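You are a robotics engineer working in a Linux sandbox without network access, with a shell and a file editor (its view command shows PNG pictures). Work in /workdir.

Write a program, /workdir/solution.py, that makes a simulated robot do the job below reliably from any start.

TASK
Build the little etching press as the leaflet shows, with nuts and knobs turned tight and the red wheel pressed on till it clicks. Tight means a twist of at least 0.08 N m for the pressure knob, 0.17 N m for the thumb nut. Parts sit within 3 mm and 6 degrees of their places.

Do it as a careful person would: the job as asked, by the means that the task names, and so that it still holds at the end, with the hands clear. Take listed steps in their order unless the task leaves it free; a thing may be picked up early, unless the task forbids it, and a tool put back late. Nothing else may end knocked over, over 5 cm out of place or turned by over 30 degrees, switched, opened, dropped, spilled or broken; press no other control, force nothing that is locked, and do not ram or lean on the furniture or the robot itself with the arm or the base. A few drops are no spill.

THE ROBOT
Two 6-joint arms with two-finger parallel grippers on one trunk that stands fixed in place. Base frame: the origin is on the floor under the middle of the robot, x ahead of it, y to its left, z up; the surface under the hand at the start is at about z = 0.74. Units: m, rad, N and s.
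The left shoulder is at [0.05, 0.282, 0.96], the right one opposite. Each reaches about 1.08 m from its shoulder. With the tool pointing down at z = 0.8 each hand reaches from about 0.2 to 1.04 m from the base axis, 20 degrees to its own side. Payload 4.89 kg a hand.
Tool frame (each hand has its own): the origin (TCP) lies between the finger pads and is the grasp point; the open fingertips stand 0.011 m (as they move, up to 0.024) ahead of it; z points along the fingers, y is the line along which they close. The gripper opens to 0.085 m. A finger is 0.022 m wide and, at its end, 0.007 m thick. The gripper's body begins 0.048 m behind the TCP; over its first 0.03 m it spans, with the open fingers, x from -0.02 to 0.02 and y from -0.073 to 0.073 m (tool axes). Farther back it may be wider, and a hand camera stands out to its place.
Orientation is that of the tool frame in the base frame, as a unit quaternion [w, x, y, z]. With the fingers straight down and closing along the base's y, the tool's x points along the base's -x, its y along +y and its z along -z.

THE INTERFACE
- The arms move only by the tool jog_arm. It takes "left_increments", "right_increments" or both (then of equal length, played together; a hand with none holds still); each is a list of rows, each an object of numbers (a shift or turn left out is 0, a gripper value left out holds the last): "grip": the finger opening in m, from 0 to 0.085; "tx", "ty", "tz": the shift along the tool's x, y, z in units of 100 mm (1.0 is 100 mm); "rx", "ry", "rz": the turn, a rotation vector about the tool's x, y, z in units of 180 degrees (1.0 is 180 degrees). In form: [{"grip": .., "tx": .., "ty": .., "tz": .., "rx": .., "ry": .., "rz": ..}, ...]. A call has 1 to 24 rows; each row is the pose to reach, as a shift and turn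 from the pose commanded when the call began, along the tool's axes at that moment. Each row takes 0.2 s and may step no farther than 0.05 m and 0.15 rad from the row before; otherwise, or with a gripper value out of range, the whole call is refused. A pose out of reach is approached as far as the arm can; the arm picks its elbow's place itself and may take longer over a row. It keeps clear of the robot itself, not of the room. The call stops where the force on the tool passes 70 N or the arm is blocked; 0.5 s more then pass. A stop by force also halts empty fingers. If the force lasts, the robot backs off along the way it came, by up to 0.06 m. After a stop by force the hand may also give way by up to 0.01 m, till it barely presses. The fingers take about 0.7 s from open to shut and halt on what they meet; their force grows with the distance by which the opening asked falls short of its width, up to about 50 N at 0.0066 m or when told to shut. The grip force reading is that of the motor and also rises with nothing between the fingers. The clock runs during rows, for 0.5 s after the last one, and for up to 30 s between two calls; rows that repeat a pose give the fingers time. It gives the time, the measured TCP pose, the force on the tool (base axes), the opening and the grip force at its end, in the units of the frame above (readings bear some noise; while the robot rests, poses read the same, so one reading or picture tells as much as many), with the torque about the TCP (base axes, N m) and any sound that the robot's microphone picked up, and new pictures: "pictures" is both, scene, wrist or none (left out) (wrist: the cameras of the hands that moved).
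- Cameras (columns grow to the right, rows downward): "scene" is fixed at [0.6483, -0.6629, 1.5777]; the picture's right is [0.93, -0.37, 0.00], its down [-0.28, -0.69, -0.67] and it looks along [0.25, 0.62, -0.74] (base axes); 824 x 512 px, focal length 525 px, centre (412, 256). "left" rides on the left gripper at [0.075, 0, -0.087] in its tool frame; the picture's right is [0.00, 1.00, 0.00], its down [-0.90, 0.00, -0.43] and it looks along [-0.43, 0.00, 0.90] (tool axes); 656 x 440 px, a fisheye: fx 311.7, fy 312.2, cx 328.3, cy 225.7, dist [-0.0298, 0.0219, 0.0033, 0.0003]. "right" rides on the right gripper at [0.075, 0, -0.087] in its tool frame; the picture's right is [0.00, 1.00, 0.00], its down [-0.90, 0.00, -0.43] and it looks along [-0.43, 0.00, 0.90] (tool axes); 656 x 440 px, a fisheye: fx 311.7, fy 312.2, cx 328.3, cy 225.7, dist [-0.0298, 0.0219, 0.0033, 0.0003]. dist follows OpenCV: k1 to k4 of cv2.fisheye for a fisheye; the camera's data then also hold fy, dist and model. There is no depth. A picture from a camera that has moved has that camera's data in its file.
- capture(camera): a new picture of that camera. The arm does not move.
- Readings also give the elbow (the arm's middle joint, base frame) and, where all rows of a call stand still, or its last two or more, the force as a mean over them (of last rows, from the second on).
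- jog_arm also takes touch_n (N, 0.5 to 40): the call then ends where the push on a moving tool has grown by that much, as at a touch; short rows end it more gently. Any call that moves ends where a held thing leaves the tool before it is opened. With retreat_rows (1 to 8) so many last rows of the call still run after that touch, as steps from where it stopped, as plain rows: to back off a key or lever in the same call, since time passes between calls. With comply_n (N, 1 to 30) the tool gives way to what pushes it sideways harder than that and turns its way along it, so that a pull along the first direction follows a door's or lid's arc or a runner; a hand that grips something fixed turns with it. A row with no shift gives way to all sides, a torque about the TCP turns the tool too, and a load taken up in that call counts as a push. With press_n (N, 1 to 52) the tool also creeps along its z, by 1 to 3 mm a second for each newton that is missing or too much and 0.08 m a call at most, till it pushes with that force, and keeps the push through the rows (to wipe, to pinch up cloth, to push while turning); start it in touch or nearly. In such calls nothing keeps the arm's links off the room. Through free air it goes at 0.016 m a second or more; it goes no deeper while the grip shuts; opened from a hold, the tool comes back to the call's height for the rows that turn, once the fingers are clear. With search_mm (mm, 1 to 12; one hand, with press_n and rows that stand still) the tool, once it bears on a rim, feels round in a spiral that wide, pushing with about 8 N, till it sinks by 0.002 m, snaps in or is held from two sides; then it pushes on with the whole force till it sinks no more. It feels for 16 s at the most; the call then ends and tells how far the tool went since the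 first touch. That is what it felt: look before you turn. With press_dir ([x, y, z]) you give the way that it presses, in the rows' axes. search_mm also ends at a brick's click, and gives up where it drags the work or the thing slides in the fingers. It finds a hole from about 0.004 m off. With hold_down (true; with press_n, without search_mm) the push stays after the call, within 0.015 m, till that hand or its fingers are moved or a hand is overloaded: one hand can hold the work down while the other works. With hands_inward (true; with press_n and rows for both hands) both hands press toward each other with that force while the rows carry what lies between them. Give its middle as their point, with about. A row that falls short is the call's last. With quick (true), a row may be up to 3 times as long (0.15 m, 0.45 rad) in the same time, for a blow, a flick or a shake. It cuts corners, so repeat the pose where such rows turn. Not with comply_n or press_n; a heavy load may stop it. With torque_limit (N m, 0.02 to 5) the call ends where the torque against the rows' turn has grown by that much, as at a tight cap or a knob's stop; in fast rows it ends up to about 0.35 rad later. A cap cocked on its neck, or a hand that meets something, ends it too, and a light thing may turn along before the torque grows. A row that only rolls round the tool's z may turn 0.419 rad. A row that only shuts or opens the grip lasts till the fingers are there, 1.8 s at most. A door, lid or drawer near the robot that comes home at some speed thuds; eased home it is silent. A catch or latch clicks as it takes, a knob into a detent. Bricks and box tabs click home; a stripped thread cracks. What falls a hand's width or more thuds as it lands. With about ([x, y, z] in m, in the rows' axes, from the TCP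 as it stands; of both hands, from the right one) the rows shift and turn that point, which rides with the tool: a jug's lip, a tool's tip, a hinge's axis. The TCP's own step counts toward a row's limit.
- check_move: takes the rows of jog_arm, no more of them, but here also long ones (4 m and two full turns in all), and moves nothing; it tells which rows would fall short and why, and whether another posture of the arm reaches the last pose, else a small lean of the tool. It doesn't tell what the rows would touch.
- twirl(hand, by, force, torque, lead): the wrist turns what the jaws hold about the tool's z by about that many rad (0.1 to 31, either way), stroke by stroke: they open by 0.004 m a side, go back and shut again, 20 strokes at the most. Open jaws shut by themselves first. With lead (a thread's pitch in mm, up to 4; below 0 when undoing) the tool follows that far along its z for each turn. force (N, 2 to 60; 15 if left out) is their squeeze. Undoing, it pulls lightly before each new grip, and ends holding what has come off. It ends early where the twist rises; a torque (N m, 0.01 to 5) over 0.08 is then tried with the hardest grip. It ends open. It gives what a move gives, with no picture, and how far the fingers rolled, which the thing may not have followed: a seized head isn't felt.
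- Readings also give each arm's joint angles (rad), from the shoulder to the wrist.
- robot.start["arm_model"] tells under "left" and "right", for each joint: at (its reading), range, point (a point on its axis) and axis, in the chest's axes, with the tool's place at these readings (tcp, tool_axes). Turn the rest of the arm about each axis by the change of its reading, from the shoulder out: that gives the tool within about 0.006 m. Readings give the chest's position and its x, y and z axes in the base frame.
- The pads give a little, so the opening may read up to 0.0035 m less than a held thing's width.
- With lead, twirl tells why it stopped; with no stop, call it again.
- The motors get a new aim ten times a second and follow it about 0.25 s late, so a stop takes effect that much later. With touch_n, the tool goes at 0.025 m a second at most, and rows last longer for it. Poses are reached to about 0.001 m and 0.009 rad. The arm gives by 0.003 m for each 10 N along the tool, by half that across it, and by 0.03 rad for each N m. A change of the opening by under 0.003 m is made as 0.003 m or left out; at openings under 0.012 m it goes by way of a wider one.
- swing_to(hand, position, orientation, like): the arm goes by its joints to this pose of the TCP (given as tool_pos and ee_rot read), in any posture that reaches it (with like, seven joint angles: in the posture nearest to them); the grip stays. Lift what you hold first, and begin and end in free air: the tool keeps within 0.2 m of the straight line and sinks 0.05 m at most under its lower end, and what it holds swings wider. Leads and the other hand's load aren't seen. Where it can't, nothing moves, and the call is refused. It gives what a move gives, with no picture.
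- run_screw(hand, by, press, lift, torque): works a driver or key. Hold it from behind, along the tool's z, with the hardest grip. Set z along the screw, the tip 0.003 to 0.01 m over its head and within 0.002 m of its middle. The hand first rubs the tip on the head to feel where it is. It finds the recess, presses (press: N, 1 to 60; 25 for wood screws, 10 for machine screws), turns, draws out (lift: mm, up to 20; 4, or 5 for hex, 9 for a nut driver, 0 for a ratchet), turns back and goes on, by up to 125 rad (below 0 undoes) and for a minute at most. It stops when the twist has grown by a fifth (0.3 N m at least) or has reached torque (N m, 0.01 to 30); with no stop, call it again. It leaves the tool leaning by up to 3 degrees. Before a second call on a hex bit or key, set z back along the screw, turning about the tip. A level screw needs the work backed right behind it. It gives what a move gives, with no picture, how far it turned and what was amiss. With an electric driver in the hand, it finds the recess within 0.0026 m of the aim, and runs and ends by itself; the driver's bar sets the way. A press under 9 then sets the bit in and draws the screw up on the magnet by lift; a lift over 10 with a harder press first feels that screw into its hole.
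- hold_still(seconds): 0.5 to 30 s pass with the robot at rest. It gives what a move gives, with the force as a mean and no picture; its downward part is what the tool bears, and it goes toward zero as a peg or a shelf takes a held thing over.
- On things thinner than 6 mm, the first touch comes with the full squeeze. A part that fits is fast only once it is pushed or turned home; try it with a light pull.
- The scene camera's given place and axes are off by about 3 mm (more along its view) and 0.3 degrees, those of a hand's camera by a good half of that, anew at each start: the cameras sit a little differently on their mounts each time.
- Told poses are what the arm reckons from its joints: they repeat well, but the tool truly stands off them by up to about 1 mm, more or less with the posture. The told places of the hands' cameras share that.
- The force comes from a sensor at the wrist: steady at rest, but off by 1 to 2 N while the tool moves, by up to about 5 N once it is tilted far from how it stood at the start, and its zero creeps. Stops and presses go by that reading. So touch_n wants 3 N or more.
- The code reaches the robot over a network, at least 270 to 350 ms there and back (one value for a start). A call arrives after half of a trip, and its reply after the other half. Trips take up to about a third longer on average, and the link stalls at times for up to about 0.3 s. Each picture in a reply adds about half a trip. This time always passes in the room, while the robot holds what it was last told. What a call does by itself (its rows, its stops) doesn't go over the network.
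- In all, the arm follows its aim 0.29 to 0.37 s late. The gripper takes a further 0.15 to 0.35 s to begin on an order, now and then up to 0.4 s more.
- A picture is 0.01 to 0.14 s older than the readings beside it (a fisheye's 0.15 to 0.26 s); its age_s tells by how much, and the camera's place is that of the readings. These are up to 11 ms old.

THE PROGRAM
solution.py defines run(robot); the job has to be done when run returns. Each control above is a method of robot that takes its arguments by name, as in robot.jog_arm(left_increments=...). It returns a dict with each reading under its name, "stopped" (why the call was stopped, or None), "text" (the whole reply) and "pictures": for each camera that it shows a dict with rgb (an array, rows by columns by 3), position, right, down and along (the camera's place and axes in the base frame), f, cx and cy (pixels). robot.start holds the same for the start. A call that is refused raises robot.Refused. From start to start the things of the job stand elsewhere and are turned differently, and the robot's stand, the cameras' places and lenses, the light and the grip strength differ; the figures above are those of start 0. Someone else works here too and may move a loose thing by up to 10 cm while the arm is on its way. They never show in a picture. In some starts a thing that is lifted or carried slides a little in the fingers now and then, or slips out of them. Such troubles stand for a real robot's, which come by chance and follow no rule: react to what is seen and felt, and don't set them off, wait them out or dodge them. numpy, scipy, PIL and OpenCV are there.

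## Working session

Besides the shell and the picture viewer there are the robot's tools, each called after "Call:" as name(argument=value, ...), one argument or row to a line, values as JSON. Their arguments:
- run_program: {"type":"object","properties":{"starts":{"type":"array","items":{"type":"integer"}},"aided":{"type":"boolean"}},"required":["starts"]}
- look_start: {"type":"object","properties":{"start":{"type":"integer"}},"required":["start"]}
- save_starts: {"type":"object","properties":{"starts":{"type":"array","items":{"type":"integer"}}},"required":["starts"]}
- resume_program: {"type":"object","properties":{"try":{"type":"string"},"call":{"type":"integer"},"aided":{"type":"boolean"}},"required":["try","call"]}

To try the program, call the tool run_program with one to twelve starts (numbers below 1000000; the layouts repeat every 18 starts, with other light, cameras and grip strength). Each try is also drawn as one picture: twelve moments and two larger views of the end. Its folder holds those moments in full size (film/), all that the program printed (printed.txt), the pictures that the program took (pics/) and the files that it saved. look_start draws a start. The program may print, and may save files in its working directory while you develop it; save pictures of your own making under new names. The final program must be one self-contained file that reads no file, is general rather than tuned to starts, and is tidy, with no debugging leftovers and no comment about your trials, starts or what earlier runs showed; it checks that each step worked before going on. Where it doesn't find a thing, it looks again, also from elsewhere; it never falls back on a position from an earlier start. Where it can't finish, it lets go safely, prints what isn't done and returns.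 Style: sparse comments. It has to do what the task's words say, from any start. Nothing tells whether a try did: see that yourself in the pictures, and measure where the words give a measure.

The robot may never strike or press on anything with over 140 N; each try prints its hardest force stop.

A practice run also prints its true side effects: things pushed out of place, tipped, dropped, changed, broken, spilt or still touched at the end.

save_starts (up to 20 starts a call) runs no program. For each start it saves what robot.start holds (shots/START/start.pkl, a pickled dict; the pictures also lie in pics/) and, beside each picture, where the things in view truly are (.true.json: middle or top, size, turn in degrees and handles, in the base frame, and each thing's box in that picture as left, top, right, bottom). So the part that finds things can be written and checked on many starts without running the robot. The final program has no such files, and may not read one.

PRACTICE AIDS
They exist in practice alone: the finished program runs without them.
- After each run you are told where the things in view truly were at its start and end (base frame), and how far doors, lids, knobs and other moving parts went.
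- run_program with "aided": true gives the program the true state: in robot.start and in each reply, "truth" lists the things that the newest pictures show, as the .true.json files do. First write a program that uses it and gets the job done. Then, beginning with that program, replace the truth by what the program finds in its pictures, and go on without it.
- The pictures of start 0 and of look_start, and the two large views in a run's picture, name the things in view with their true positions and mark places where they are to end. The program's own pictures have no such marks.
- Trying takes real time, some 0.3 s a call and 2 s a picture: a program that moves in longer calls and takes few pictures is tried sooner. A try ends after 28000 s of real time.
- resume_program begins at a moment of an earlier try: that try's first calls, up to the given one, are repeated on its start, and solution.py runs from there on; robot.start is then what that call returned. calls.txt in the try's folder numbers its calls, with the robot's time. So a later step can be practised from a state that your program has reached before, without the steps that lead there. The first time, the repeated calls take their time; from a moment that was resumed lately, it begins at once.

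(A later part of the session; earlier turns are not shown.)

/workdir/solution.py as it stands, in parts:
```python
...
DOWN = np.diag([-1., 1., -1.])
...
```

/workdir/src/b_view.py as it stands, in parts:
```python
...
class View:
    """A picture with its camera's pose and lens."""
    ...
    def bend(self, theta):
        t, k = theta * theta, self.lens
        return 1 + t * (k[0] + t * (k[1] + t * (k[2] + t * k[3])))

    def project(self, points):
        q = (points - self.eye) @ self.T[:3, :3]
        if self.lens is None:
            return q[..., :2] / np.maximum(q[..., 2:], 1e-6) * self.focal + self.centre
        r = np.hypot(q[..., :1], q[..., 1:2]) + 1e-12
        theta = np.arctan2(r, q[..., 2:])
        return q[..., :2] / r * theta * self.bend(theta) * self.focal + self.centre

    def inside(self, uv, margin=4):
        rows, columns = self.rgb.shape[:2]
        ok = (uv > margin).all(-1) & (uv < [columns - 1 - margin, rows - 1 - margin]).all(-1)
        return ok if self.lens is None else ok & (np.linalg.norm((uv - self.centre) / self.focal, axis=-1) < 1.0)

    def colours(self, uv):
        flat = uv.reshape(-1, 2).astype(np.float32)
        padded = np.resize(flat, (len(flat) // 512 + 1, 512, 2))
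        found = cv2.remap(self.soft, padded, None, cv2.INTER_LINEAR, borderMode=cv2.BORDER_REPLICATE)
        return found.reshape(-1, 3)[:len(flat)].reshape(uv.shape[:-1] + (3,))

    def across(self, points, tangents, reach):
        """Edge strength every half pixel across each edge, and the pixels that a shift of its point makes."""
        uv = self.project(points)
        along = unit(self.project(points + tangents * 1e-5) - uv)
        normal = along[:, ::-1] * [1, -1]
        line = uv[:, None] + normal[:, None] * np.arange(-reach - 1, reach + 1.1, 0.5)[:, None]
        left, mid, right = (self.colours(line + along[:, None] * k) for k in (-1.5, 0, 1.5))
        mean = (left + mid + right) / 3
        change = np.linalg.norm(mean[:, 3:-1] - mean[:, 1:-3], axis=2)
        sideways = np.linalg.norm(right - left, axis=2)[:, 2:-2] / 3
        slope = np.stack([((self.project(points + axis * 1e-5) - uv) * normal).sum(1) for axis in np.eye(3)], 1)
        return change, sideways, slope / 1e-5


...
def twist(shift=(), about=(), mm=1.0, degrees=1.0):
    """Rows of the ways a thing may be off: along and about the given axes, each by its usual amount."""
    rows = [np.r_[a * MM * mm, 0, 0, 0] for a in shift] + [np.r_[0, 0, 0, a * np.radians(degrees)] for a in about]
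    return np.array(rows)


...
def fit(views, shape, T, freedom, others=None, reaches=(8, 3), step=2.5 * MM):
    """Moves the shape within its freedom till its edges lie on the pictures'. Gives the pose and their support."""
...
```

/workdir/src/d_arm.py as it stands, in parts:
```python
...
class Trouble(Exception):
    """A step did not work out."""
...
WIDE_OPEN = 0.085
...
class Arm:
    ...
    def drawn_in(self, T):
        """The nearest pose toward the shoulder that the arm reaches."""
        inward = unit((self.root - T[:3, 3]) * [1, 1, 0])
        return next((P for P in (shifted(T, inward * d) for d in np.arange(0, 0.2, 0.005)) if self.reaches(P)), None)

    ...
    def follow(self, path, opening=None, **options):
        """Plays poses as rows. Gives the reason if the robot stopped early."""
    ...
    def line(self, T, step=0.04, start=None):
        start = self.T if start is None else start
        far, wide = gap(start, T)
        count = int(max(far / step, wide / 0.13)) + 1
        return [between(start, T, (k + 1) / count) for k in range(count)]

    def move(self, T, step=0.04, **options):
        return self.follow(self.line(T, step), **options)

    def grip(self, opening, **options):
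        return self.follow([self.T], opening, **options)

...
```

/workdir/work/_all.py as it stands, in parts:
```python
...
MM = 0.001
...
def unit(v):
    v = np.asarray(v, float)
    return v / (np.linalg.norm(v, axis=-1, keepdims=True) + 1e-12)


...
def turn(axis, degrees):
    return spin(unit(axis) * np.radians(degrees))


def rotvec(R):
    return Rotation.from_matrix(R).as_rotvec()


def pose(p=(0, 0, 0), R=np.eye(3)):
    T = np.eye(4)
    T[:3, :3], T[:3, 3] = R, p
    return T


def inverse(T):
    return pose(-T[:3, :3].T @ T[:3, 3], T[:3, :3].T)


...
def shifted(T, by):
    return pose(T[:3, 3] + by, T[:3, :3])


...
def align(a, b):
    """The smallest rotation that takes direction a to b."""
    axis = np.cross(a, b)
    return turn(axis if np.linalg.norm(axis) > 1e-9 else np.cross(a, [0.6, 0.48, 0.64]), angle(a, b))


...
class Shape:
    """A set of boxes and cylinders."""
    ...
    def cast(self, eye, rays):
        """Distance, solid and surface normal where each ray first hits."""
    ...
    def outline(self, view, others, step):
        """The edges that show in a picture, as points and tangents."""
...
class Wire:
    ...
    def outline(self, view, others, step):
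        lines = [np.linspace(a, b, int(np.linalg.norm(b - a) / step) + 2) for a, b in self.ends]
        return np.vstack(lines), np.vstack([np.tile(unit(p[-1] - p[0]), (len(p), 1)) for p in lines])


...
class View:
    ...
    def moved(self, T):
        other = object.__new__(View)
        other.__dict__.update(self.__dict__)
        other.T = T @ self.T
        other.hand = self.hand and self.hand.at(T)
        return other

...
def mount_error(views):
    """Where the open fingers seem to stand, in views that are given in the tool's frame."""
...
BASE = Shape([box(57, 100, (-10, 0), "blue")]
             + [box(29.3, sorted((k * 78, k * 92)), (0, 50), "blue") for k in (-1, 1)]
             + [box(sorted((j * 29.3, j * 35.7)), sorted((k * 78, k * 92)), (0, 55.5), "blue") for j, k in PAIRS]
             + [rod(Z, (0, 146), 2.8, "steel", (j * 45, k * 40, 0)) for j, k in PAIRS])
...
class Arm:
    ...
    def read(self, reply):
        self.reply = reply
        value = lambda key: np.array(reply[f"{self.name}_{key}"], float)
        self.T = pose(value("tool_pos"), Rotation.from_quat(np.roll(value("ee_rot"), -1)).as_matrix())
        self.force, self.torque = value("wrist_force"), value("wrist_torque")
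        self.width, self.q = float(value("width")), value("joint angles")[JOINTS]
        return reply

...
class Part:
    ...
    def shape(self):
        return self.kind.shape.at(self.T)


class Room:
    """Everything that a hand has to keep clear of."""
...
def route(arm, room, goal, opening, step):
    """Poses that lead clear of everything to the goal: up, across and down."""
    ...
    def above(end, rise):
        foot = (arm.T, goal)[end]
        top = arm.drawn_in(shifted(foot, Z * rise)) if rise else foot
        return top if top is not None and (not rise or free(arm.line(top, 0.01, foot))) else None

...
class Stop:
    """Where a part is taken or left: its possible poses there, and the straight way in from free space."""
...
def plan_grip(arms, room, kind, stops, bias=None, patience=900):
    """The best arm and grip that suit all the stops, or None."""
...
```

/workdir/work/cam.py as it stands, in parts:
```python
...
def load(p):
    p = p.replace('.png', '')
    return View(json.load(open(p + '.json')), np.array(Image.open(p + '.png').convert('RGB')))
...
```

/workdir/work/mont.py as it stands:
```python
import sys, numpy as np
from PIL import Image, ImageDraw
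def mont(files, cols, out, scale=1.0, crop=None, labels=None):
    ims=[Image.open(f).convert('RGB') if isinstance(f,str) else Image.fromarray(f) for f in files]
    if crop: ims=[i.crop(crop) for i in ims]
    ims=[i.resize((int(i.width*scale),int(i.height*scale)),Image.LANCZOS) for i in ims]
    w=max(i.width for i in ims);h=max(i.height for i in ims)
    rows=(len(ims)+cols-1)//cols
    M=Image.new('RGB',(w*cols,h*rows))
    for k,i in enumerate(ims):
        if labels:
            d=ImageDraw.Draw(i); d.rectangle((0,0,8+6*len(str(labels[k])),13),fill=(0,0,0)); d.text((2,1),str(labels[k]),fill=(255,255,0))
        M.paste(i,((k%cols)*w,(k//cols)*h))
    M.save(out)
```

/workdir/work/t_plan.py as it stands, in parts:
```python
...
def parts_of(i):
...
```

```bash
cd /workdir; python3 - <<'E'
s=open('src/b_view.py').read()
s=s.replace('''    def across(self, points, tangents, reach):''','''    def rays(self, uv):
        q = (uv - self.centre) / self.focal
        theta = r = np.linalg.norm(q, axis=-1, keepdims=True) + 1e-12
        for _ in range(6):
            theta = np.arctan(r) if self.lens is None else r / self.bend(theta)
        return np.concatenate([q / r * np.sin(theta), np.cos(theta)], -1) @ self.T[:3, :3].T

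    @functools.cached_property
    def open_sight(self):
        """Which pixels show something other than the hand, at a quarter of the picture's size."""
        rows, columns = self.rgb.shape[:2]
        uv = np.stack(np.meshgrid(np.arange(1.5, columns, 4), np.arange(1.5, rows, 4)), -1)
        clear = self.inside(uv)
        if self.hand:
            clear[clear] = self.hand.cast(self.eye, self.rays(uv[clear]))[0] > 8
        return cv2.erode(clear.astype(np.uint8), np.ones((3, 3), np.uint8)) > 0

    def shows(self, uv):
        cell = np.clip(uv / 4, 0, np.array(self.open_sight.shape[::-1]) - 1).astype(int)
        return self.inside(uv) & self.open_sight[cell[..., 1], cell[..., 0]]

    def across(self, points, tangents, reach):''')
open('src/b_view.py','w').write(s)
E
cat > src/f_find.py <<'E'


# ---------------------------------------------------------------- finding things

PLATE_HEIGHT = 0.759


def blueness(rgb):
    return (rgb[..., 2] - rgb[..., 0]) / (rgb[..., 2] + rgb[..., 0] + 20)


def spot_press(views):
    """The pose of the blue base plate, from where all the views see blue at its height; None if they don't."""
    cell = 3 * MM
    ground = np.stack(np.meshgrid(np.arange(0.5, 1.15, cell), np.arange(-0.5, 0.5, cell), [PLATE_HEIGHT],
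                                  indexing="ij"), -1)[:, :, 0]
    seen, blue = 0, 0
    for view in views:
        uv = view.project(ground)
        shown = view.shows(uv)
        seen, blue = seen + shown, blue + (shown & (blueness(view.colours(uv)) > 0.08))
    mask = cv2.morphologyEx(((seen > 1) & (blue == seen)).astype(np.uint8), cv2.MORPH_CLOSE, np.ones((4, 4), np.uint8))
    mask = cv2.morphologyEx(mask, cv2.MORPH_OPEN, np.ones((7, 7), np.uint8))
    count, labels, stats, _ = cv2.connectedComponentsWithStats(mask)
    if count < 2 or stats[1:, 4].max() * cell ** 2 < 0.008:
        return None
    points = ground[labels == 1 + stats[1:, 4].argmax()]
    yaw = min(range(-45, 46), key=lambda a: np.ptp(points @ turn(Z, a), axis=0)[:2].prod())
    local = points @ turn(Z, yaw)
    T = pose(turn(Z, yaw) @ (local.min(0) + local.max(0)) / 2, turn(Z, yaw))
    starts = [shifted(T, np.array([x, y, 0]) * MM) for x in (-16, -8, 0, 8) for y in (-10, 0, 10)]
    freedom = twist((X, Y), (Z,), 6, 2)
    return max((fit(views, BASE, S, freedom, reaches=(8, 6, 3), step=8 * MM) for S in starts), key=lambda f: f[1])[0]
E
cd work; cat > t_press.py <<'E'
from dev import *
class Rb: pass
OFF={0:0,1:-.1,2:0,3:+.05,4:0,5:-.1,6:+.05,7:0,8:+.05,9:+.05,10:-.05,11:-.1,12:-.1,13:+.05,14:+.05,15:-.05,16:-.1,17:-.05}
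for i in range(18):
    rb=Rb(); rb.start=pickle.load(open(f'/workdir/shots/{i}/start.pkl','rb')); arms=[Arm(rb,n) for n in ('left','right')]
    t=time.time(); views=[a.view() for a in arms]+[View(rb.start['pictures']['scene'])]
    T=spot_press(views)
    print(i, None if T is None else ((T[:3,3]-[.845,.06+OFF[i],.759])*1e3, np.degrees(rotvec(T[:3,:3]))[2].round(2)), arms[0].T[:3,3],arms[1].T[:3,3],arms[0].root*1e3,round(time.time()-t,1))
E
python3 t_press.py
```

```text
0 (array([-5.64,  2.01,  0.  ]), np.float64(0.05)) [0.6  0.25 1.02] [ 0.62 -0.23  1.06] [ 60.1 419.9 960.1] 2.7
1 (array([-1.3, -2.3,  0. ]), np.float64(0.03)) [0.61 0.26 1.01] [ 0.65 -0.28  1.04] [ 60.  420.  960.1] 2.6
2 None [0.54 0.27 1.09] [ 0.53 -0.17  1.08] [ 60.1 420.1 959.8] 0.2
3 (array([-1.25, -1.25,  0.  ]), np.float64(-0.22)) [0.69 0.39 1.05] [ 0.54 -0.13  1.09] [ 60.  420.1 960.2] 3.4
4 (array([-1.27, -1.94,  0.  ]), np.float64(-0.21)) [0.57 0.26 1.05] [ 0.39 -0.61  1.01] [ 60.1 419.9 959.9] 2.2
5 (array([-0.78, -8.16,  0.  ]), np.float64(-0.42)) [0.56 0.2  1.  ] [ 0.66 -0.28  1.04] [ 60.  420.1 960. ] 2.4
6 (array([-9.2 , -7.15,  0.  ]), np.float64(0.01)) [0.56 0.41 1.09] [ 0.59 -0.13  1.03] [ 60.1 419.9 960. ] 2.1
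7 (array([-1.55, -0.05,  0.  ]), np.float64(-0.08)) [0.68 0.32 1.05] [ 0.53 -0.17  1.02] [ 60.  420.  959.9] 2.7
8 (array([-2.09, -2.51,  0.  ]), np.float64(1.94)) [0.61 0.37 1.05] [ 0.59 -0.17  1.01] [ 60.  420.  960.2] 2.9
9 (array([-7.48,  6.68,  0.  ]), np.float64(0.29)) [0.66 0.32 1.08] [ 0.55 -0.1   1.04] [ 60.  419.9 960. ] 2.8
10 (array([-2.41, -1.45,  0.  ]), np.float64(0.06)) [0.56 0.31 1.05] [ 0.54 -0.15  1.1 ] [ 60.  420.1 960.1] 2.6
11 (array([2.47, 2.7 , 0.  ]), np.float64(0.25)) [0.55 0.12 1.09] [ 0.56 -0.37  1.03] [ 60.1 420.  960.1] 2.5
12 (array([-3.  ,  7.54,  0.  ]), np.float64(0.33)) [0.65 0.17 1.07] [ 0.56 -0.24  1.05] [ 60.  420.1 960. ] 2.8
13 (array([7.47, 8.01, 0.  ]), np.float64(0.15)) [0.6  0.25 1.08] [ 0.54 -0.16  1.08] [ 59.9 420.  960. ] 2.6
14 (array([4.48, 8.  , 0.  ]), np.float64(-0.19)) [0.5  0.32 1.03] [ 0.59 -0.12  1.09] [ 60.  419.8 960. ] 2.0
15 (array([7.17, 9.42, 0.  ]), np.float64(-0.05)) [0.59 0.2  1.06] [ 0.58 -0.28  1.06] [ 60.2 420.1 959.8] 2.5
16 (array([1.05, 1.97, 0.  ]), np.float64(0.41)) [0.69 0.27 1.05] [ 0.7  -0.33  1.02] [ 59.9 420.  959.9] 2.8
17 (array([ 7.01, -4.95,  0.  ]), np.float64(0.05)) [0.53 0.19 1.1 ] [ 0.58 -0.35  1.04] [ 60.2 420.  960.1] 2.4
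```

```bash
cd /workdir; cat > src/g_bench.py <<'E'


# ---------------------------------------------------------------- the bench

class Bench:
    """The arms, the press and the parts, as far as they are known."""

    def __init__(self, robot):
        self.robot, self.P, self.parts = robot, None, []
        self.arms = [Arm(robot, name) for name in ("left", "right")]

    def things(self, *without):
        return sum((p.shape for p in self.parts if p not in without and p.T is not None), FIXTURE.at(self.P))

    def room(self, *without):
        if self.P is None:
            return Room(Shape([box((560, 1500), 900, (700, 915), "rack")]))
        return Room(self.things(*without) + KEEP_OUT.at(self.P))

    def travel(self, arm, goal, opening=None, look=False):
        """Takes the hand to a pose through free air."""
        opening = arm.opening if opening is None else opening
        width = opening if arm.part is None else arm.width
        path = route(arm, self.room(arm.part), goal, width, 0.04 if arm.part is None else 0.03)
        stopped = arm.follow(path + [goal] * (2 if look else 0), None if arm.part else opening,
                             **({"pictures": "wrist"} if look else {}))
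        if stopped:
            raise Trouble(f"the {arm.name} arm was stopped on its way: {stopped}")
        return arm.view() if look else None

    def park(self, arm):
        rest = pose((0.42, -0.56 * arm.side, 1.02), DOWN)
        if gap(arm.T, rest)[0] > 0.02:
            self.travel(arm, rest)

    def go(self, arm, goal, opening=None, look=False):
        self.park(self.arms[self.arms[0] is arm])
        return self.travel(arm, goal, opening, look)

    def survey(self):
        """Pictures of the whole work area from above."""
        views = []
        for arm, columns in zip(self.arms, ((0.38, 0.22, 0.06), (-0.42, -0.26, -0.10))):
            spots = [(0.71, y) for y in columns] + [(0.82, y + 0.03 * arm.side) for y in columns[::-1]]
            shots = [self.go(arm, arm.drawn_in(pose((x, y, 0.965), DOWN)), WIDE_OPEN, True) for x, y in spots]
            views += arm.calibrate(shots)
        return views
E
python3 - <<'E'
s=open('/workdir/src/d_arm.py').read()
s+='''
    def calibrate(self, views):
        """Corrects the camera's mount by where the open fingers show in these views, and the views with it."""
        error, support = mount_error([view.moved(inverse(view.tool)) for view in views])
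        if support > 0.5:
            self.mount = inverse(error) @ self.mount
        for view in views:
            view.T = view.tool @ self.mount
        return views
'''
open('/workdir/src/d_arm.py','w').write(s)
E
cat > work/build.py <<'E'
"""python3 build.py [tail.py [state.pkl]] -> solution.py"""
import sys, glob, base64, zlib
src=''.join(open(f).read() for f in sorted(glob.glob('/workdir/src/[a-y]_*.py')))
if len(sys.argv)>1:
    blob=base64.b64encode(zlib.compress(open(sys.argv[2],'rb').read())).decode() if len(sys.argv)>2 else ''
    src+='\n\nSTATE=%r\n'%blob+open('/workdir/work/devtools.py').read()+'\n'+open(sys.argv[1]).read()
compile(src,'solution.py','exec')
open('/workdir/solution.py','w').write(src)
print(len(src.splitlines()),'lines')
E
cat > work/devtools.py <<'E'
import pickle, base64, zlib, time
np.set_printoptions(precision=2,suppress=True,linewidth=170)
class Spy:
    def __init__(s,robot): s.robot=robot; s.start=robot.start; s.Refused=robot.Refused; s.n=0; s.loud=False; s.t=robot.start['time_s']
    def __getattr__(s,name):
        f=getattr(s.robot,name)
        def call(**kw):
            r=f(**kw); s.n+=1; s.t=r.get('time_s',s.t)
            if s.loud: print('   #',s.n,name,{k:(len(v) if isinstance(v,list) and 'incr' in k else v) for k,v in kw.items()},'\n     ',' | '.join(l for l in r['text'].splitlines() if not l.startswith(('chest','left_joint','right_joint','left_elbow','right_elbow'))and not (l.startswith('left_') and 'right_increments' in kw) and not (l.startswith('right_') and 'left_increments' in kw)))
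            return r
        return call
def pack_view(v): return dict(T=v.T,tool=getattr(v,'tool',None),focal=v.focal,centre=v.centre,lens=v.lens,rgb=v.rgb.astype(np.uint8))
E
cat > work/tail_survey.py <<'E'
def run(robot):
    b=Bench(Spy(robot)); t=time.time()
    views=b.survey()
    print('sim',b.robot.t,'real',time.time()-t,[ (a.mount[:3,3]-a.told_mount[:3,3])*1e3 for a in b.arms])
    pickle.dump([pack_view(v) for v in views],open('survey.pkl','wb'))
    T=spot_press(views); print('press',None if T is None else T[:3,3]*1e3)
E
cd work; python3 build.py tail_survey.py
```

```text
903 lines
```

Call:
run_program(
  starts=[0],
)

```text
start 0: the program ran to its end; ended at 40 s after 14 calls; force stops 0; side effects: none; picture: runs/006_start0/film.png
truly, at the start (base frame, m): drive roller middle [0.906, -0.111, 0.765], turned -90.0 degrees; top roller middle [0.915, -0.181, 0.765], turned -90.0 degrees; press bed middle [0.867, 0.33, 0.761], turned -90.0 degrees; grey press felt middle [0.778, 0.33, 0.759], turned -90.0 degrees; cream press felt middle [0.693, 0.33, 0.759], turned -90.0 degrees; side frame middle [0.95, 0.395, 0.809], turned -90.0 degrees; bearing block middle [0.745, -0.048, 0.76], turned 136.0 degrees; bridge bar middle [0.818, -0.132, 0.755], turned 93.0 degrees; side frame middle [0.95, 0.26, 0.809], turned -90.0 degrees; bearing block middle [0.707, 0.101, 0.76], turned 94.0 degrees; bridge bar middle [0.782, -0.307, 0.755], turned 95.0 degrees; thumb nut middle [0.631, 0.046, 0.749], turned -87.0 degrees; thumb nut middle [0.67, -0.113, 0.755], turned 125.0 degrees; thumb nut middle [0.749, -0.224, 0.755], turned -90.0 degrees; thumb nut middle [0.843, -0.231, 0.755], turned -8.0 degrees; pressure knob middle [0.69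, -0.23, 0.774], turned -90.0 degrees
truly, at the end (base frame, m): drive roller middle [0.906, -0.111, 0.765], turned -90.0 degrees; top roller middle [0.915, -0.181, 0.765], turned -90.0 degrees; press bed middle [0.867, 0.33, 0.761], turned -90.0 degrees; grey press felt middle [0.778, 0.33, 0.759], turned -90.0 degrees; cream press felt middle [0.693, 0.33, 0.759], turned -90.0 degrees; side frame middle [0.95, 0.395, 0.809], turned -90.0 degrees; bearing block middle [0.745, -0.048, 0.76], turned 136.0 degrees; bridge bar middle [0.818, -0.132, 0.755], turned 93.0 degrees; side frame middle [0.95, 0.26, 0.809], turned -90.0 degrees; bearing block middle [0.707, 0.101, 0.76], turned 94.0 degrees; bridge bar middle [0.782, -0.307, 0.755], turned 95.0 degrees; thumb nut middle [0.631, 0.046, 0.749], turned -87.0 degrees; thumb nut middle [0.67, -0.113, 0.755], turned 125.0 degrees; thumb nut middle [0.749, -0.224, 0.755], turned -90.0 degrees; thumb nut middle [0.843, -0.231, 0.755], turned -8.0 degrees; pressure knob middle [0.69, -0.23, 0.774], turned -90.0 degrees
sim 40.1 real 35.365660190582275 [array([-0.58, -0.15, -3.06]), array([ 0.16,  2.18, -1.16])]
press [844.8  60.1 759. ]
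```

```bash
cd /workdir; cat > src/h_build.py <<'E'


# ---------------------------------------------------------------- building

class Step:
    """A part's seat in the press, and how far ahead of it the straight way in begins (mm)."""

    def __init__(self, kind, seat, way):
        self.kind, self.seat, self.way = kind, pose(np.array(seat) * MM), np.array(way) * MM


STEPS = ([Step(FRAME, (x, 0, 0), Z * 153) for x in (45, -45)]
         + [Step(DRIVE_ROLLER, (0, 0, 34), Z * 99), Step(BED, (0, 0, 50), Z * 75),
            Step(GREY_FELT, (0, 0, 58), Z * 67), Step(CREAM_FELT, (0, 0, 63), Z * 62),
            Step(TOP_ROLLER, (0, 0, 84), Z * 49)]
         + [Step(BLOCK, (x, 0, 90.5), Z * 35) for x in (45, -45)]
         + [Step(BAR, (x, 0, 119), Z * 33) for x in (45, -45)]
         + [Step(NUT, (j * 45, k * 40, 143), Z * 10) for j, k in PAIRS[::-1]]
         + [Step(KNOB, (x, 0, 129), Z * 10) for x in (45, -45)]
         + [Step(WHEEL, (-61, 0, 34), -X * 28)])


class Builder:
    def __init__(self, bench):
        self.bench = bench

    def plan(self, part, step):
        kind, P = part.kind, self.bench.P
        stops = [Stop(part.T @ kind.alike, Z * HOVER, (0.016, 0.008)),
                 Stop(P @ step.seat @ kind.alike, P[:3, :3] @ step.way, (0.007, 0.004))]
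        return plan_grip(self.bench.arms, self.bench.room(part), kind, stops)

    def pick(self, part, plan):
        bench, arm = self.bench, plan.arm
        part.T = plan.poses[0]
        view = bench.go(arm, shifted(part.T @ plan.grip, Z * HOVER), plan.openings[0], look=True)
        T, support = fit([view], part.kind.shape, part.T, twist((X, Y), (Z,), 2, 2), bench.things(part))
        note("hover", part.kind.name, support, (T[:3, 3] - part.T[:3, 3]) / MM, view=view, shapes=[part.kind.shape.at(T)], others=bench.things(part))
        part.T = T
        hand = T @ plan.grip
        stopped = arm.follow(arm.line(shifted(hand, Z * 0.02)) + [hand], touch_n=8)
        note("down", stopped, (arm.T[:3, 3] - hand[:3, 3]) / MM, np.degrees(gap(arm.T, hand)[1]))
        arm.grip(0)
        note("closed", arm.width / MM, plan.width / MM, arm.force)
        arm.part, part.grip = part, inverse(T) @ arm.T
        arm.move(shifted(arm.T, Z * HOVER), 0.015)

    def held(self, arm, view, others):
        """Measures how the part sits in the fingers."""
        part, axes = arm.part, view.tool[:3, :3].T
        freedom = np.vstack([twist(axes[::2], axes[1:2], 1.5, 2), twist(axes[1:2], axes[::2], 0.5, 0.3)])
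        guess = view.tool @ inverse(part.grip)
        centre = pose(view.tool[:3, 3] + axes[2] * 0.01)
        T, support = fit([view], part.kind.shape.at(inverse(centre) @ guess), centre, freedom, others, (8, 4, 3), 1.5 * MM)
        part.T = T @ inverse(centre) @ guess
        part.grip = inverse(part.T) @ view.tool
        note("held", support, (part.T[:3, 3] - guess[:3, 3]) / MM, np.degrees(rotvec(part.T[:3, :3] @ guess[:3, :3].T)))
        return support

    def aim(self, arm, seat, way):
        """Brings the held part in line with its seat, by sight of both. Gives the seat as this hand sees it."""
        bench, part = self.bench, arm.part
        view = bench.go(arm, shifted(seat @ part.grip, way), look=True)
        self.held(arm, view, bench.things(part))
        press = sum((p.shape for p in bench.parts if p.built), BASE.at(bench.P))
        centre = pose(seat[:3, 3] + way)
        freedom = np.vstack([twist((X, Y, Z), (Z,), 0.7, 0.15), twist((), (X, Y), 0, 0.1)])
        T, support = fit([view], press.at(inverse(centre)), centre, freedom, part.shape, (5, 3))
        shift = T @ inverse(centre)
        note("press", support, (T[:3, 3] - centre[:3, 3]) / MM, np.degrees(rotvec(T[:3, :3])), view=view,
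             shapes=[part.shape, press.at(shift)])
        seat = shift @ seat
        arm.settle(shifted(seat @ part.grip, way))
        return seat

    def lower(self, arm, seat, way):
        part = arm.part
        hand = seat @ part.grip
        stopped = arm.move(shifted(hand, -unit(way) * 0.005), 0.01, touch_n=8)
        note("lowered", stopped, (arm.T[:3, 3] - hand[:3, 3]) / MM, arm.force, arm.torque)
        left = (arm.T[:3, 3] - hand[:3, 3]) @ unit(way)
        if left > 4 * MM:
            raise Trouble("it does not go in")

    def release(self, arm, opening, way):
        part, arm.part = arm.part, None
        part.T = arm.T @ inverse(part.grip)
        arm.grip(opening)
        arm.follow(arm.line(shifted(arm.T, way), 0.02))
E
python3 - <<'E'
s=open('/workdir/src/d_arm.py').read()
s=s.replace('''    def grip(self, opening, **options):''','''    def settle(self, T):
        """Moves to a nearby pose as exactly as the arm can."""
        for _ in range(3):
            far, wide = gap(self.T, T)
            if far < 0.2 * MM and wide < 0.002:
                break
            self.follow(self.line(T, 0.01) + [T])

    def grip(self, opening, **options):''')
open('/workdir/src/d_arm.py','w').write(s)
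E
cat >> work/devtools.py <<'E'
def overlay(view, shapes, zoom=3, pad=14, others=None, gamma=0.8, step=1.5e-3, size=(640,480)):
    pts=[view.project(s.outline(view,sum(shapes[:k]+shapes[k+1:],others) if others else (sum((shapes[:k]+shapes[k+1:])[1:],(shapes[:k]+shapes[k+1:])[0]) if len(shapes)>1 else None),step)[0]) for k,s in enumerate(shapes)]
    allp=np.vstack(pts)
    if not len(allp): allp=np.array([[0,0],[655,439.]])
    lo=np.maximum(allp.min(0)-pad,0).astype(int); hi=np.minimum(allp.max(0)+pad,view.rgb.shape[1::-1]).astype(int)
    zoom=min(size[0]/(hi-lo)[0],size[1]/(hi-lo)[1],6)
    im=(255*(view.rgb[lo[1]:hi[1],lo[0]:hi[0]]/255)**gamma).astype(np.uint8)
    im=cv2.resize(im,None,fx=zoom,fy=zoom,interpolation=cv2.INTER_CUBIC)
    for k,p in enumerate(pts):
        for u in (p-lo+0.5)*zoom-0.5: cv2.circle(im,(int(u[0]*16),int(u[1]*16)),10,[(0,255,0),(255,0,255),(0,255,255),(255,0,0)][k%4],-1,cv2.LINE_AA,4)
    return im
SPY=[None]; COUNT=[0]
def note(*words,view=None,shapes=None,others=None):
    n=SPY[0].n if SPY[0] else 0
    print(f'[{n} {SPY[0].t if SPY[0] else 0:.0f}s]',*[f'{w:.2f}' if isinstance(w,(float,np.floating)) else w for w in words],flush=True)
    if view is not None:
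        COUNT[0]+=1
        cv2.imwrite(f'o_{n:03d}_{COUNT[0]:03d}_{words[0]}.jpg',overlay(view,shapes,others=others)[...,::-1],[1,92])
KINDS={k.name:k for k in (FRAME,DRIVE_ROLLER,TOP_ROLLER,BED,GREY_FELT,CREAM_FELT,BLOCK,BAR,NUT,KNOB,WHEEL)}
def dump(b,name,**extra):
    d=dict(P=b.P,parts=[(p.kind.name,{k:v for k,v in p.__dict__.items() if k!='kind'}) for p in b.parts],
           arms=[dict(mount=a.mount,told_mount=a.told_mount,root=a.root,limits=a.limits,opening=a.opening,part=None if a.part is None else b.parts.index(a.part)) for a in b.arms],n=b.robot.n,extra=extra)
    pickle.dump(d,open(f'st_{b.robot.n:03d}_{name}.pkl','wb'))
def restore(robot):
    d=pickle.loads(zlib.decompress(base64.b64decode(STATE)))
    spy=SPY[0]=Spy(robot); spy.n=d['n']
    b=object.__new__(Bench); b.robot=spy; b.P=d['P']; b.parts=[]; b.arms=[]
    for name,v in d['parts']:
        p=Part(KINDS[name],None); p.__dict__.update(v); b.parts.append(p)
    for name,v in zip(('left','right'),d['arms']):
        a=object.__new__(Arm); a.robot,a.name,a.side=spy,name,1 if name=='right' else -1
        a.__dict__.update(v); a.part=None if v['part'] is None else b.parts[v['part']]; a.read(robot.start); b.arms.append(a)
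    return b,d['extra']
E
cd work; cat > mkseed.py <<'E'
from t_plan import *
i=int(sys.argv[1]); P,parts=parts_of(i)
if i==0: parts.append(Part(KNOB,pose([0.674,-0.322,0.7535],align(Z,unit([-0.97,0.2,0.2])))))
pickle.dump([(p.kind.name,p.T) for p in parts],open('seed.pkl','wb'))
E
python3 mkseed.py 0
cat > tail_a.py <<'E'
def run(robot):
    spy=SPY[0]=Spy(robot); b=Bench(spy); B=Builder(b)
    views=b.survey()
    b.P=spot_press(views)
    b.P,s=fit(views,BASE,b.P,np.vstack([twist((X,Y,Z),(Z,),1,.3),twist((),(X,Y),0,.05)]),None,(4,3),4*MM); note('press',b.P[:3,3]*1e3,np.degrees(rotvec(b.P[:3,:3])),s)
    b.parts=[Part(KINDS[n],T) for n,T in pickle.loads(zlib.decompress(base64.b64decode(STATE)))]
    for k,step in enumerate(STEPS[:11]):
        dump(b,f'step{k}')
        spy.loud=k==0
        part=[p for p in b.parts if p.kind is step.kind and not p.built][0]
        plan=B.plan(part,step); arm=plan.arm
        B.pick(part,plan)
        seat=B.aim(arm,plan.poses[1],step.way)
        dump(b,f'aimed{k}',seat=seat,opening=plan.openings[1])
        try: B.lower(arm,seat,step.way)
        except Trouble as e: print(e); return
        B.release(arm,plan.openings[1],step.way); part.built=True
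        note('placed',(inverse(b.P)@part.T)[:3,3]*1e3)
    dump(b,'step11')
E
python3 build.py tail_a.py seed.pkl
```

```text
1046 lines
```

Call:
run_program(
  starts=[0],
)

```text
start 0: the program ran to its end; ended at 83 s after 24 calls; force stops 0; side effects: press cheek0 is still touched; picture: runs/007_start0/film.png
truly, at the start (base frame, m): drive roller middle [0.906, -0.111, 0.765], turned -90.0 degrees; top roller middle [0.915, -0.181, 0.765], turned -90.0 degrees; press bed middle [0.867, 0.33, 0.761], turned -90.0 degrees; grey press felt middle [0.778, 0.33, 0.759], turned -90.0 degrees; cream press felt middle [0.693, 0.33, 0.759], turned -90.0 degrees; side frame middle [0.95, 0.395, 0.809], turned -90.0 degrees; bearing block middle [0.745, -0.048, 0.76], turned 136.0 degrees; bridge bar middle [0.818, -0.132, 0.755], turned 93.0 degrees; side frame middle [0.95, 0.26, 0.809], turned -90.0 degrees; bearing block middle [0.707, 0.101, 0.76], turned 94.0 degrees; bridge bar middle [0.782, -0.307, 0.755], turned 95.0 degrees; thumb nut middle [0.631, 0.046, 0.749], turned -87.0 degrees; thumb nut middle [0.67, -0.113, 0.755], turned 125.0 degrees; thumb nut middle [0.749, -0.224, 0.755], turned -90.0 degrees; thumb nut middle [0.843, -0.231, 0.755], turned -8.0 degrees; pressure knob middle [0.69, -0.23, 0.774], turned -90.0 degrees
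truly, at the end (base frame, m): drive roller middle [0.906, -0.111, 0.765], turned -90.0 degrees; top roller middle [0.915, -0.181, 0.765], turned -90.0 degrees; press bed middle [0.867, 0.33, 0.761], turned -90.0 degrees; grey press felt middle [0.778, 0.33, 0.759], turned -90.0 degrees; cream press felt middle [0.693, 0.33, 0.759], turned -90.0 degrees; side frame middle [0.889, 0.06, 0.95], turned -90.0 degrees; bearing block middle [0.745, -0.048, 0.76], turned 136.0 degrees; bridge bar middle [0.818, -0.132, 0.755], turned 93.0 degrees; side frame middle [0.95, 0.26, 0.809], turned -90.0 degrees; bearing block middle [0.707, 0.101, 0.76], turned 94.0 degrees; bridge bar middle [0.782, -0.307, 0.755], turned 95.0 degrees; thumb nut middle [0.631, 0.046, 0.749], turned -87.0 degrees; thumb nut middle [0.67, -0.113, 0.755], turned 125.0 degrees; thumb nut middle [0.749, -0.224, 0.755], turned -90.0 degrees; thumb nut middle [0.843, -0.231, 0.755], turned -8.0 degrees; pressure knob middle [0.69, -0.23, 0.774], turned -90.0 degrees
, 0.685, -0.681, 0.183] | left_wrist_force: [0.0, 1.2, -3.6] | left_wrist_torque: [-0.16, 0.0, -0.01] | left_width: 0.014 | left_finger_force: 49.6 | left joints allow a turn about the tool's z of: [4.363, -1.745]
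   # 20 jog_arm {'left_increments': 23, 'pictures': 'wrist'} 
      time_s: 75.6 | left_tool_pos: [0.8896, 0.047, 1.0281] | left_ee_rot: [0.185, 0.685, -0.681, 0.182] | left_wrist_force: [0.1, 0.9, -2.7] | left_mean force: [0.33, 0.84, -3.06] | left_wrist_torque: [-0.08, 0.02, 0.0] | left_width: 0.014 | left_finger_force: 49.6 | left joints allow a turn about the tool's z of: [4.712, -1.222]
[20 76s] held 0.63 [-0.44 -0.13 -1.25] [0.59 0.17 0.13]
[20 76s] press 0.67 [-0.18  0.63  0.19] [-0.05 -0.01 -0.09]
   # 21 jog_arm {'left_increments': 2} 
      time_s: 77.4 | left_tool_pos: [0.8897, 0.0492, 1.029] | left_ee_rot: [0.183, 0.684, -0.681, 0.187] | left_wrist_force: [0.0, 0.9, -3.1] | left_wrist_torque: [-0.1, 0.01, 0.0] | left_width: 0.014 | left_finger_force: 50.2 | left joints allow a turn about the tool's z of: [4.712, -1.222]
   # 22 jog_arm {'left_increments': 2} 
      time_s: 78.9 | left_tool_pos: [0.8892, 0.049, 1.03] | left_ee_rot: [-0.185, -0.681, 0.684, -0.186] | left_wrist_force: [-0.1, 1.0, -3.3] | left_wrist_torque: [-0.12, 0.01, -0.01] | left_width: 0.014 | left_finger_force: 49.5 | left joints allow a turn about the tool's z of: [4.712, -1.222]
   # 23 jog_arm {'left_increments': 2} 
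      time_s: 80.3 | left_tool_pos: [0.8894, 0.0486, 1.0285] | left_ee_rot: [0.189, 0.683, -0.68, 0.189] | left_wrist_force: [0.1, 1.2, -2.4] | left_wrist_torque: [-0.08, 0.02, -0.02] | left_width: 0.014 | left_finger_force: 49.1 | left joints allow a turn about the tool's z of: [4.712, -1.222]
   # 24 jog_arm {'left_increments': 16, 'touch_n': 8} 
      time_s: 82.7 | left_tool_pos: [0.889, 0.0489, 1.0056] | left_ee_rot: [0.185, 0.683, -0.681, 0.187] | left_wrist_force: [-0.2, 1.4, -2.1] | left_wrist_torque: [-0.19, 0.07, 0.0] | left_width: 0.014 | left_finger_force: 49.8 | left joints allow a turn about the tool's z of: [4.712, -1.222] | stopped in row 4 (left hand): the force on the tool changed by as much as was asked; the commanded pose now lies on the row's line, as far along as the tool got
[24 83s] lowered stopped in row 4 (left hand): the force on the tool changed by as much as was asked; the commanded pose now lies on the row's line, as far along as the tool got [ -0.39  -0.09 129.26] [-0.2  1.4 -2.1] [-0.19  0.07  0.  ]
it does not go in
```

```bash
cd /workdir/runs/007_start0; head -c 4500 printed.txt; ls; cd /workdir/work; python3 -c "
from mont import mont
import glob
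f=sorted(glob.glob('../runs/007_start0/o_*'))
mont(f+['../runs/007_start0/pics/020_left.png'],3,'m.png')"
```

```text
[14 40s] press [844.49  60.16 760.52] [0.02 0.14 0.03] 0.59
   # 15 jog_arm {'right_increments': 14} 
      time_s: 58.6 | right_tool_pos: [0.4193, -0.5595, 1.0197] | right_ee_rot: [0.001, 0.0, 1.0, 0.001] | right_wrist_force: [-0.2, 0.4, 0.0] | right_wrist_torque: [-0.04, -0.02, 0.01] | right_width: 0.0853 | right_finger_force: 0.1 | right joints allow a turn about the tool's z of: [3.665, -2.269]
   # 16 jog_arm {'left_increments': 19, 'pictures': 'wrist'} 
      time_s: 63.5 | left_tool_pos: [0.9498, 0.3826, 0.9023] | left_ee_rot: [-0.183, -0.682, 0.684, -0.182] | left_wrist_force: [-0.2, 1.2, 0.9] | left_mean force: [-0.03, 0.82, 0.95] | left_wrist_torque: [-0.07, -0.02, 0.02] | left_width: 0.0299 | left_finger_force: 0.1 | left joints allow a turn about the tool's z of: [4.363, -1.745]
[16 64s] hover side frame 0.71 [0.65 1.27 0.  ]
   # 17 jog_arm {'left_increments': 2, 'touch_n': 8} 
      time_s: 66.2 | left_tool_pos: [0.9503, 0.3833, 0.8638] | left_ee_rot: [0.183, 0.685, -0.682, 0.182] | left_wrist_force: [0.1, 0.9, 1.5] | left_wrist_torque: [0.0, 0.03, 0.0] | left_width: 0.0299 | left_finger_force: 0.0 | left joints allow a turn about the tool's z of: [4.363, -1.745]
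[17 66s] down None [-0.35 -0.21  0.13] 0.24
   # 18 jog_arm {'left_increments': 1} 
      time_s: 68.0 | left_tool_pos: [0.9504, 0.3832, 0.8638] | left_ee_rot: [0.182, 0.685, -0.681, 0.183] | left_wrist_force: [0.1, 0.8, 1.4] | left_mean force: [0.06, 0.84, 1.39] | left_wrist_torque: [-0.04, 0.02, -0.03] | left_width: 0.014 | left_finger_force: 49.5 | left joints allow a turn about the tool's z of: [4.363, -1.745]
[18 68s] closed 14.00 14.00 [0.1 0.8 1.4]
   # 19 jog_arm {'left_increments': 3} 
      time_s: 69.7 | left_tool_pos: [0.9502, 0.3835, 0.9031] | left_ee_rot: [0.183, 0.685, -0.681, 0.183] | left_wrist_force: [0.0, 1.2, -3.6] | left_wrist_torque: [-0.16, 0.0, -0.01] | left_width: 0.014 | left_finger_force: 49.6 | left joints allow a turn about the tool's z of: [4.363, -1.745]
   # 20 jog_arm {'left_increments': 23, 'pictures': 'wrist'} 
      time_s: 75.6 | left_tool_pos: [0.8896, 0.047, 1.0281] | left_ee_rot: [0.185, 0.685, -0.681, 0.182] | left_wrist_force: [0.1, 0.9, -2.7] | left_mean force: [0.33, 0.84, -3.06] | left_wrist_torque: [-0.08, 0.02, 0.0] | left_width: 0.014 | left_finger_force: 49.6 | left joints allow a turn about the tool's z of: [4.712, -1.222]
[20 76s] held 0.63 [-0.44 -0.13 -1.25] [0.59 0.17 0.13]
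[20 76s] press 0.67 [-0.18  0.63  0.19] [-0.05 -0.01 -0.09]
   # 21 jog_arm {'left_increments': 2} 
      time_s: 77.4 | left_tool_pos: [0.8897, 0.0492, 1.029] | left_ee_rot: [0.183, 0.684, -0.681, 0.187] | left_wrist_force: [0.0, 0.9, -3.1] | left_wrist_torque: [-0.1, 0.01, 0.0] | left_width: 0.014 | left_finger_force: 50.2 | left joints allow a turn about the tool's z of: [4.712, -1.222]
   # 22 jog_arm {'left_increments': 2} 
      time_s: 78.9 | left_tool_pos: [0.8892, 0.049, 1.03] | left_ee_rot: [-0.185, -0.681, 0.684, -0.186] | left_wrist_force: [-0.1, 1.0, -3.3] | left_wrist_torque: [-0.12, 0.01, -0.01] | left_width: 0.014 | left_finger_force: 49.5 | left joints allow a turn about the tool's z of: [4.712, -1.222]
   # 23 jog_arm {'left_increments': 2} 
      time_s: 80.3 | left_tool_pos: [0.8894, 0.0486, 1.0285] | left_ee_rot: [0.189, 0.683, -0.68, 0.189] | left_wrist_force: [0.1, 1.2, -2.4] | left_wrist_torque: [-0.08, 0.02, -0.02] | left_width: 0.014 | left_finger_force: 49.1 | left joints allow a turn about the tool's z of: [4.712, -1.222]
   # 24 jog_arm {'left_increments': 16, 'touch_n': 8} 
      time_s: 82.7 | left_tool_pos: [0.889, 0.0489, 1.0056] | left_ee_rot: [0.185, 0.683, -0.681, 0.187] | left_wrist_force: [-0.2, 1.4, -2.1] | left_wrist_torque: [-0.19, 0.07, 0.0] | left_width: 0.014 | left_finger_force: 49.8 | left joints allow a turn about the tool's z of: [4.712, -1.222] | stopped in row 4 (left hand): the force on the tool changed by as much as was asked; the commanded pose now lies on the row's line, as far along as the tool got
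[24 83s] lowered stopped in row 4 (left hand): the force on the tool changed by as much as was asked; the commanded pose now lies on the row's line, as far along as the tool got [ -0.39  -0.09 129.26] [-0.2  1.4 -2.1] [-0.19  0.07  0.  ]
it does not go in
calls.txt
film
film.png
o_016_001_hover.jpg
o_020_002_press.jpg
pics
printed.txt
solution.py
st_014_step0.pkl
st_023_aimed0.pklTraceback (most recent call last):
  File "<string>", line 5, in <module>
    mont(f+['../runs/007_start0/pics/020_left.png'],3,'m.png')
    ~~~~^^^^^^^^^^^^^^^^^^^^^^^^^^^^^^^^^^^^^^^^^^^^^^^^^^^^^^
  File "/workdir/work/mont.py", line 4, in mont
    ims=[Image.open(f).convert('RGB') if isinstance(f,str) else Image.fromarray(f) for f in files]
         ~~~~~~~~~~^^^
    fp = builtins.open(filename, "rb")
FileNotFoundError: [Errno 2] No such file or directory: '../runs/007_start0/pics/020_left.png'
```

View /workdir/work/m.png

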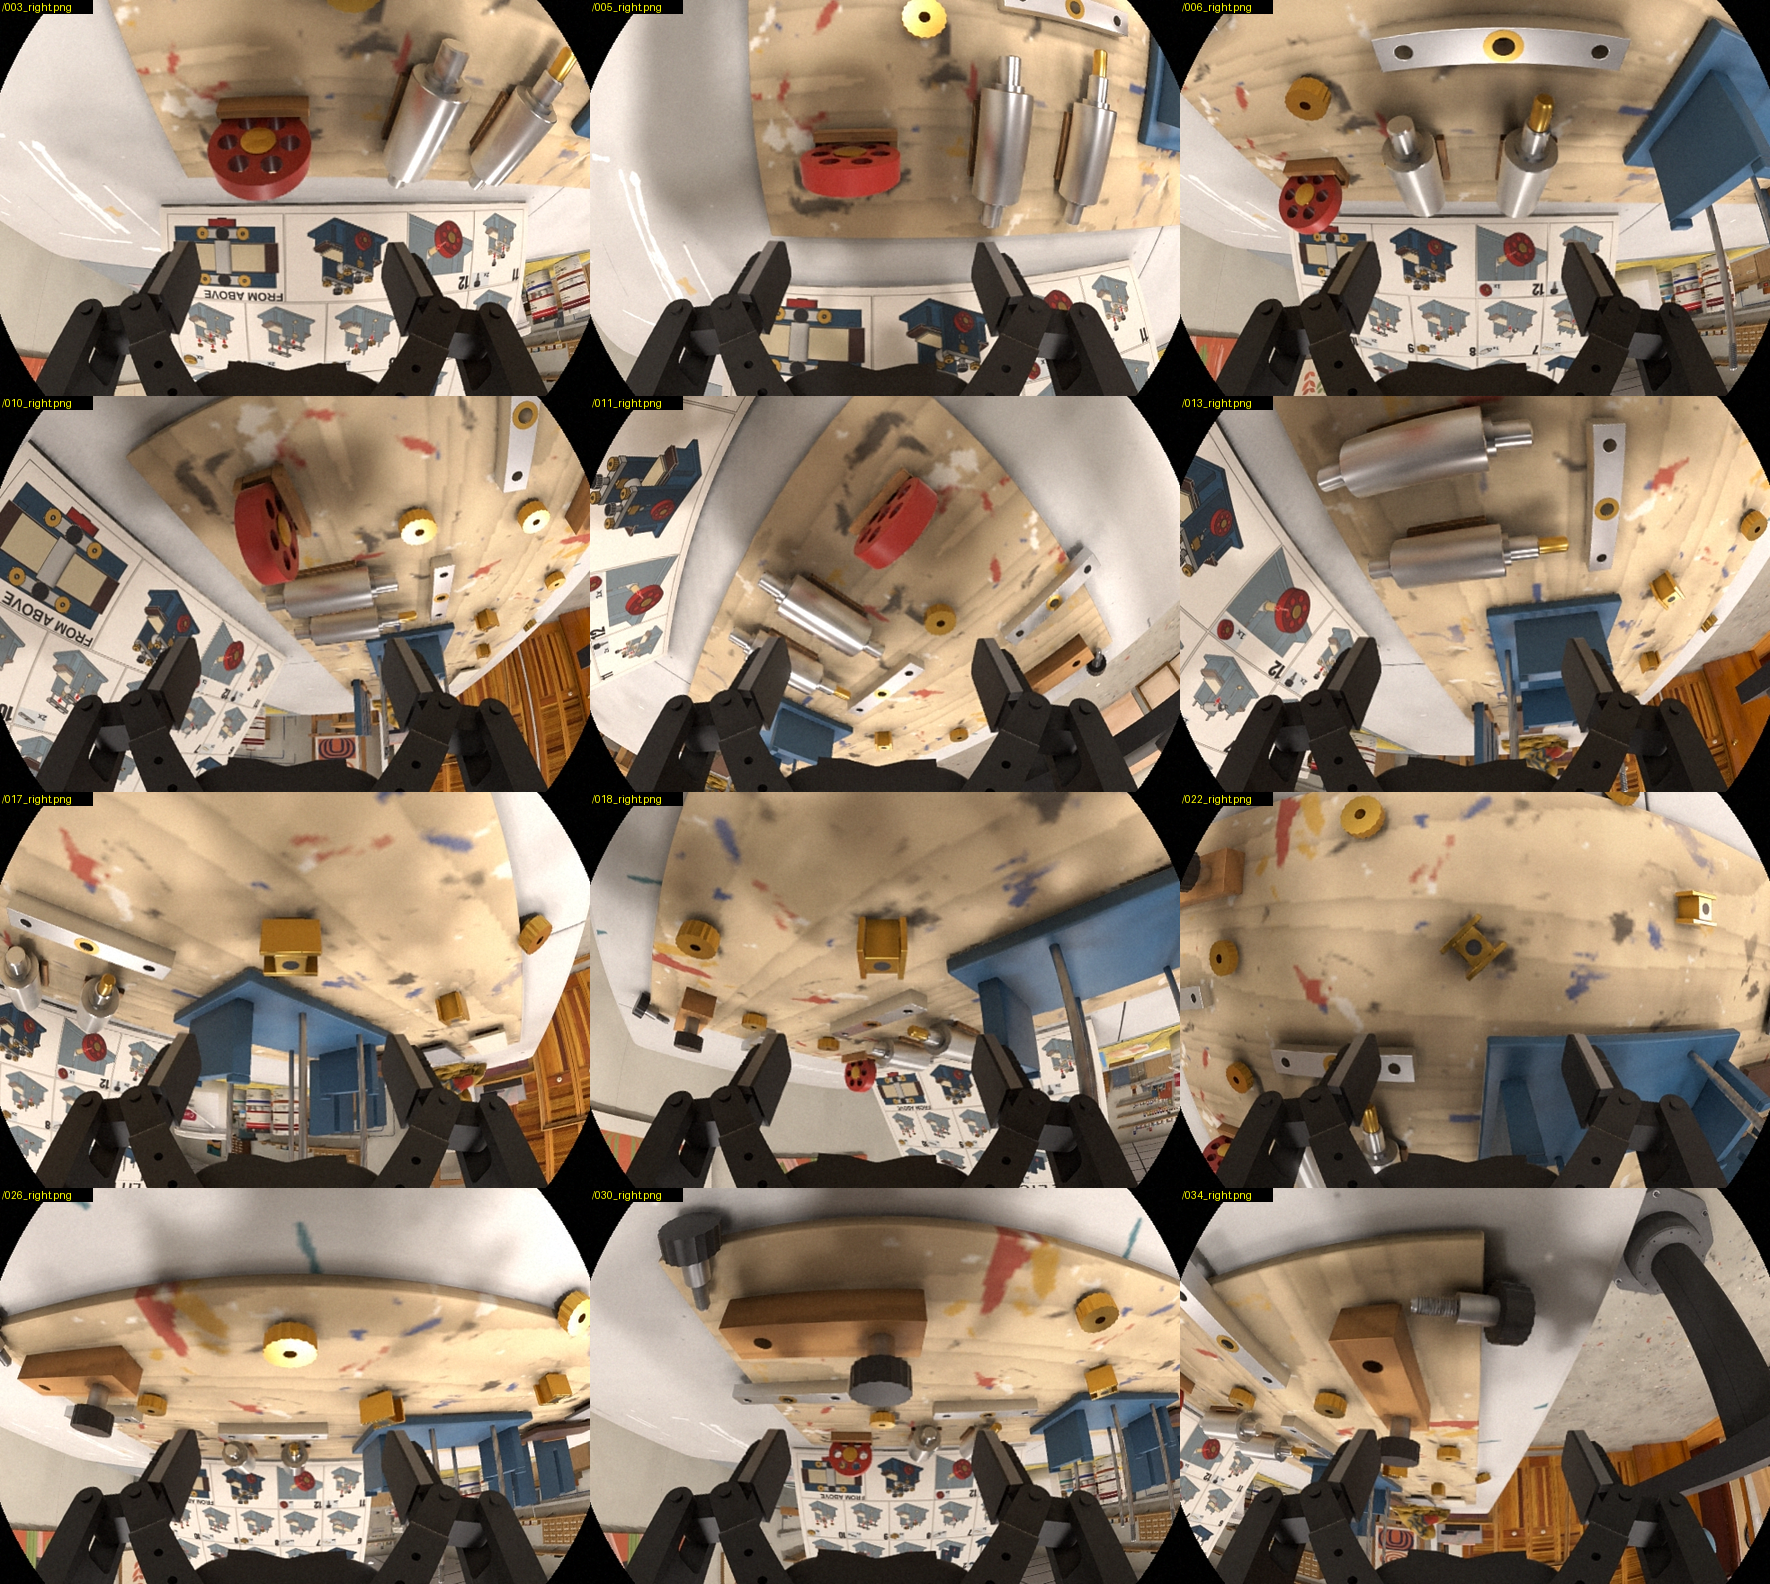

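```bash
cd /workdir/runs/007_start0; ls pics | grep png | tr '\n' ' '; tail -12 calls.txt | cut -c1-200; cd /workdir/work; python3 -c "
from mont import mont
import glob
f=sorted(glob.glob('../runs/007_start0/o_*'))
mont(f,2,'m.png')"
```

```text
000_left.png 000_right.png 000_scene.png 002_left.png 004_left.png 005_left.png 007_left.png 008_left.png 010_left.png 013_right.png 014_right.png 016_right.png 017_right.png 019_right.png 020_right.png 024_left.png 029_left.png 13 37.5 s jog_arm
14 40.1 s jog_arm
15 58.6 s jog_arm
16 63.5 s jog_arm
17 66.2 s jog_arm
18 68.0 s jog_arm
19 69.7 s jog_arm
20 75.6 s jog_arm
21 77.4 s jog_arm
22 78.9 s jog_arm
23 80.3 s jog_arm
24 82.7 s jog_arm
```

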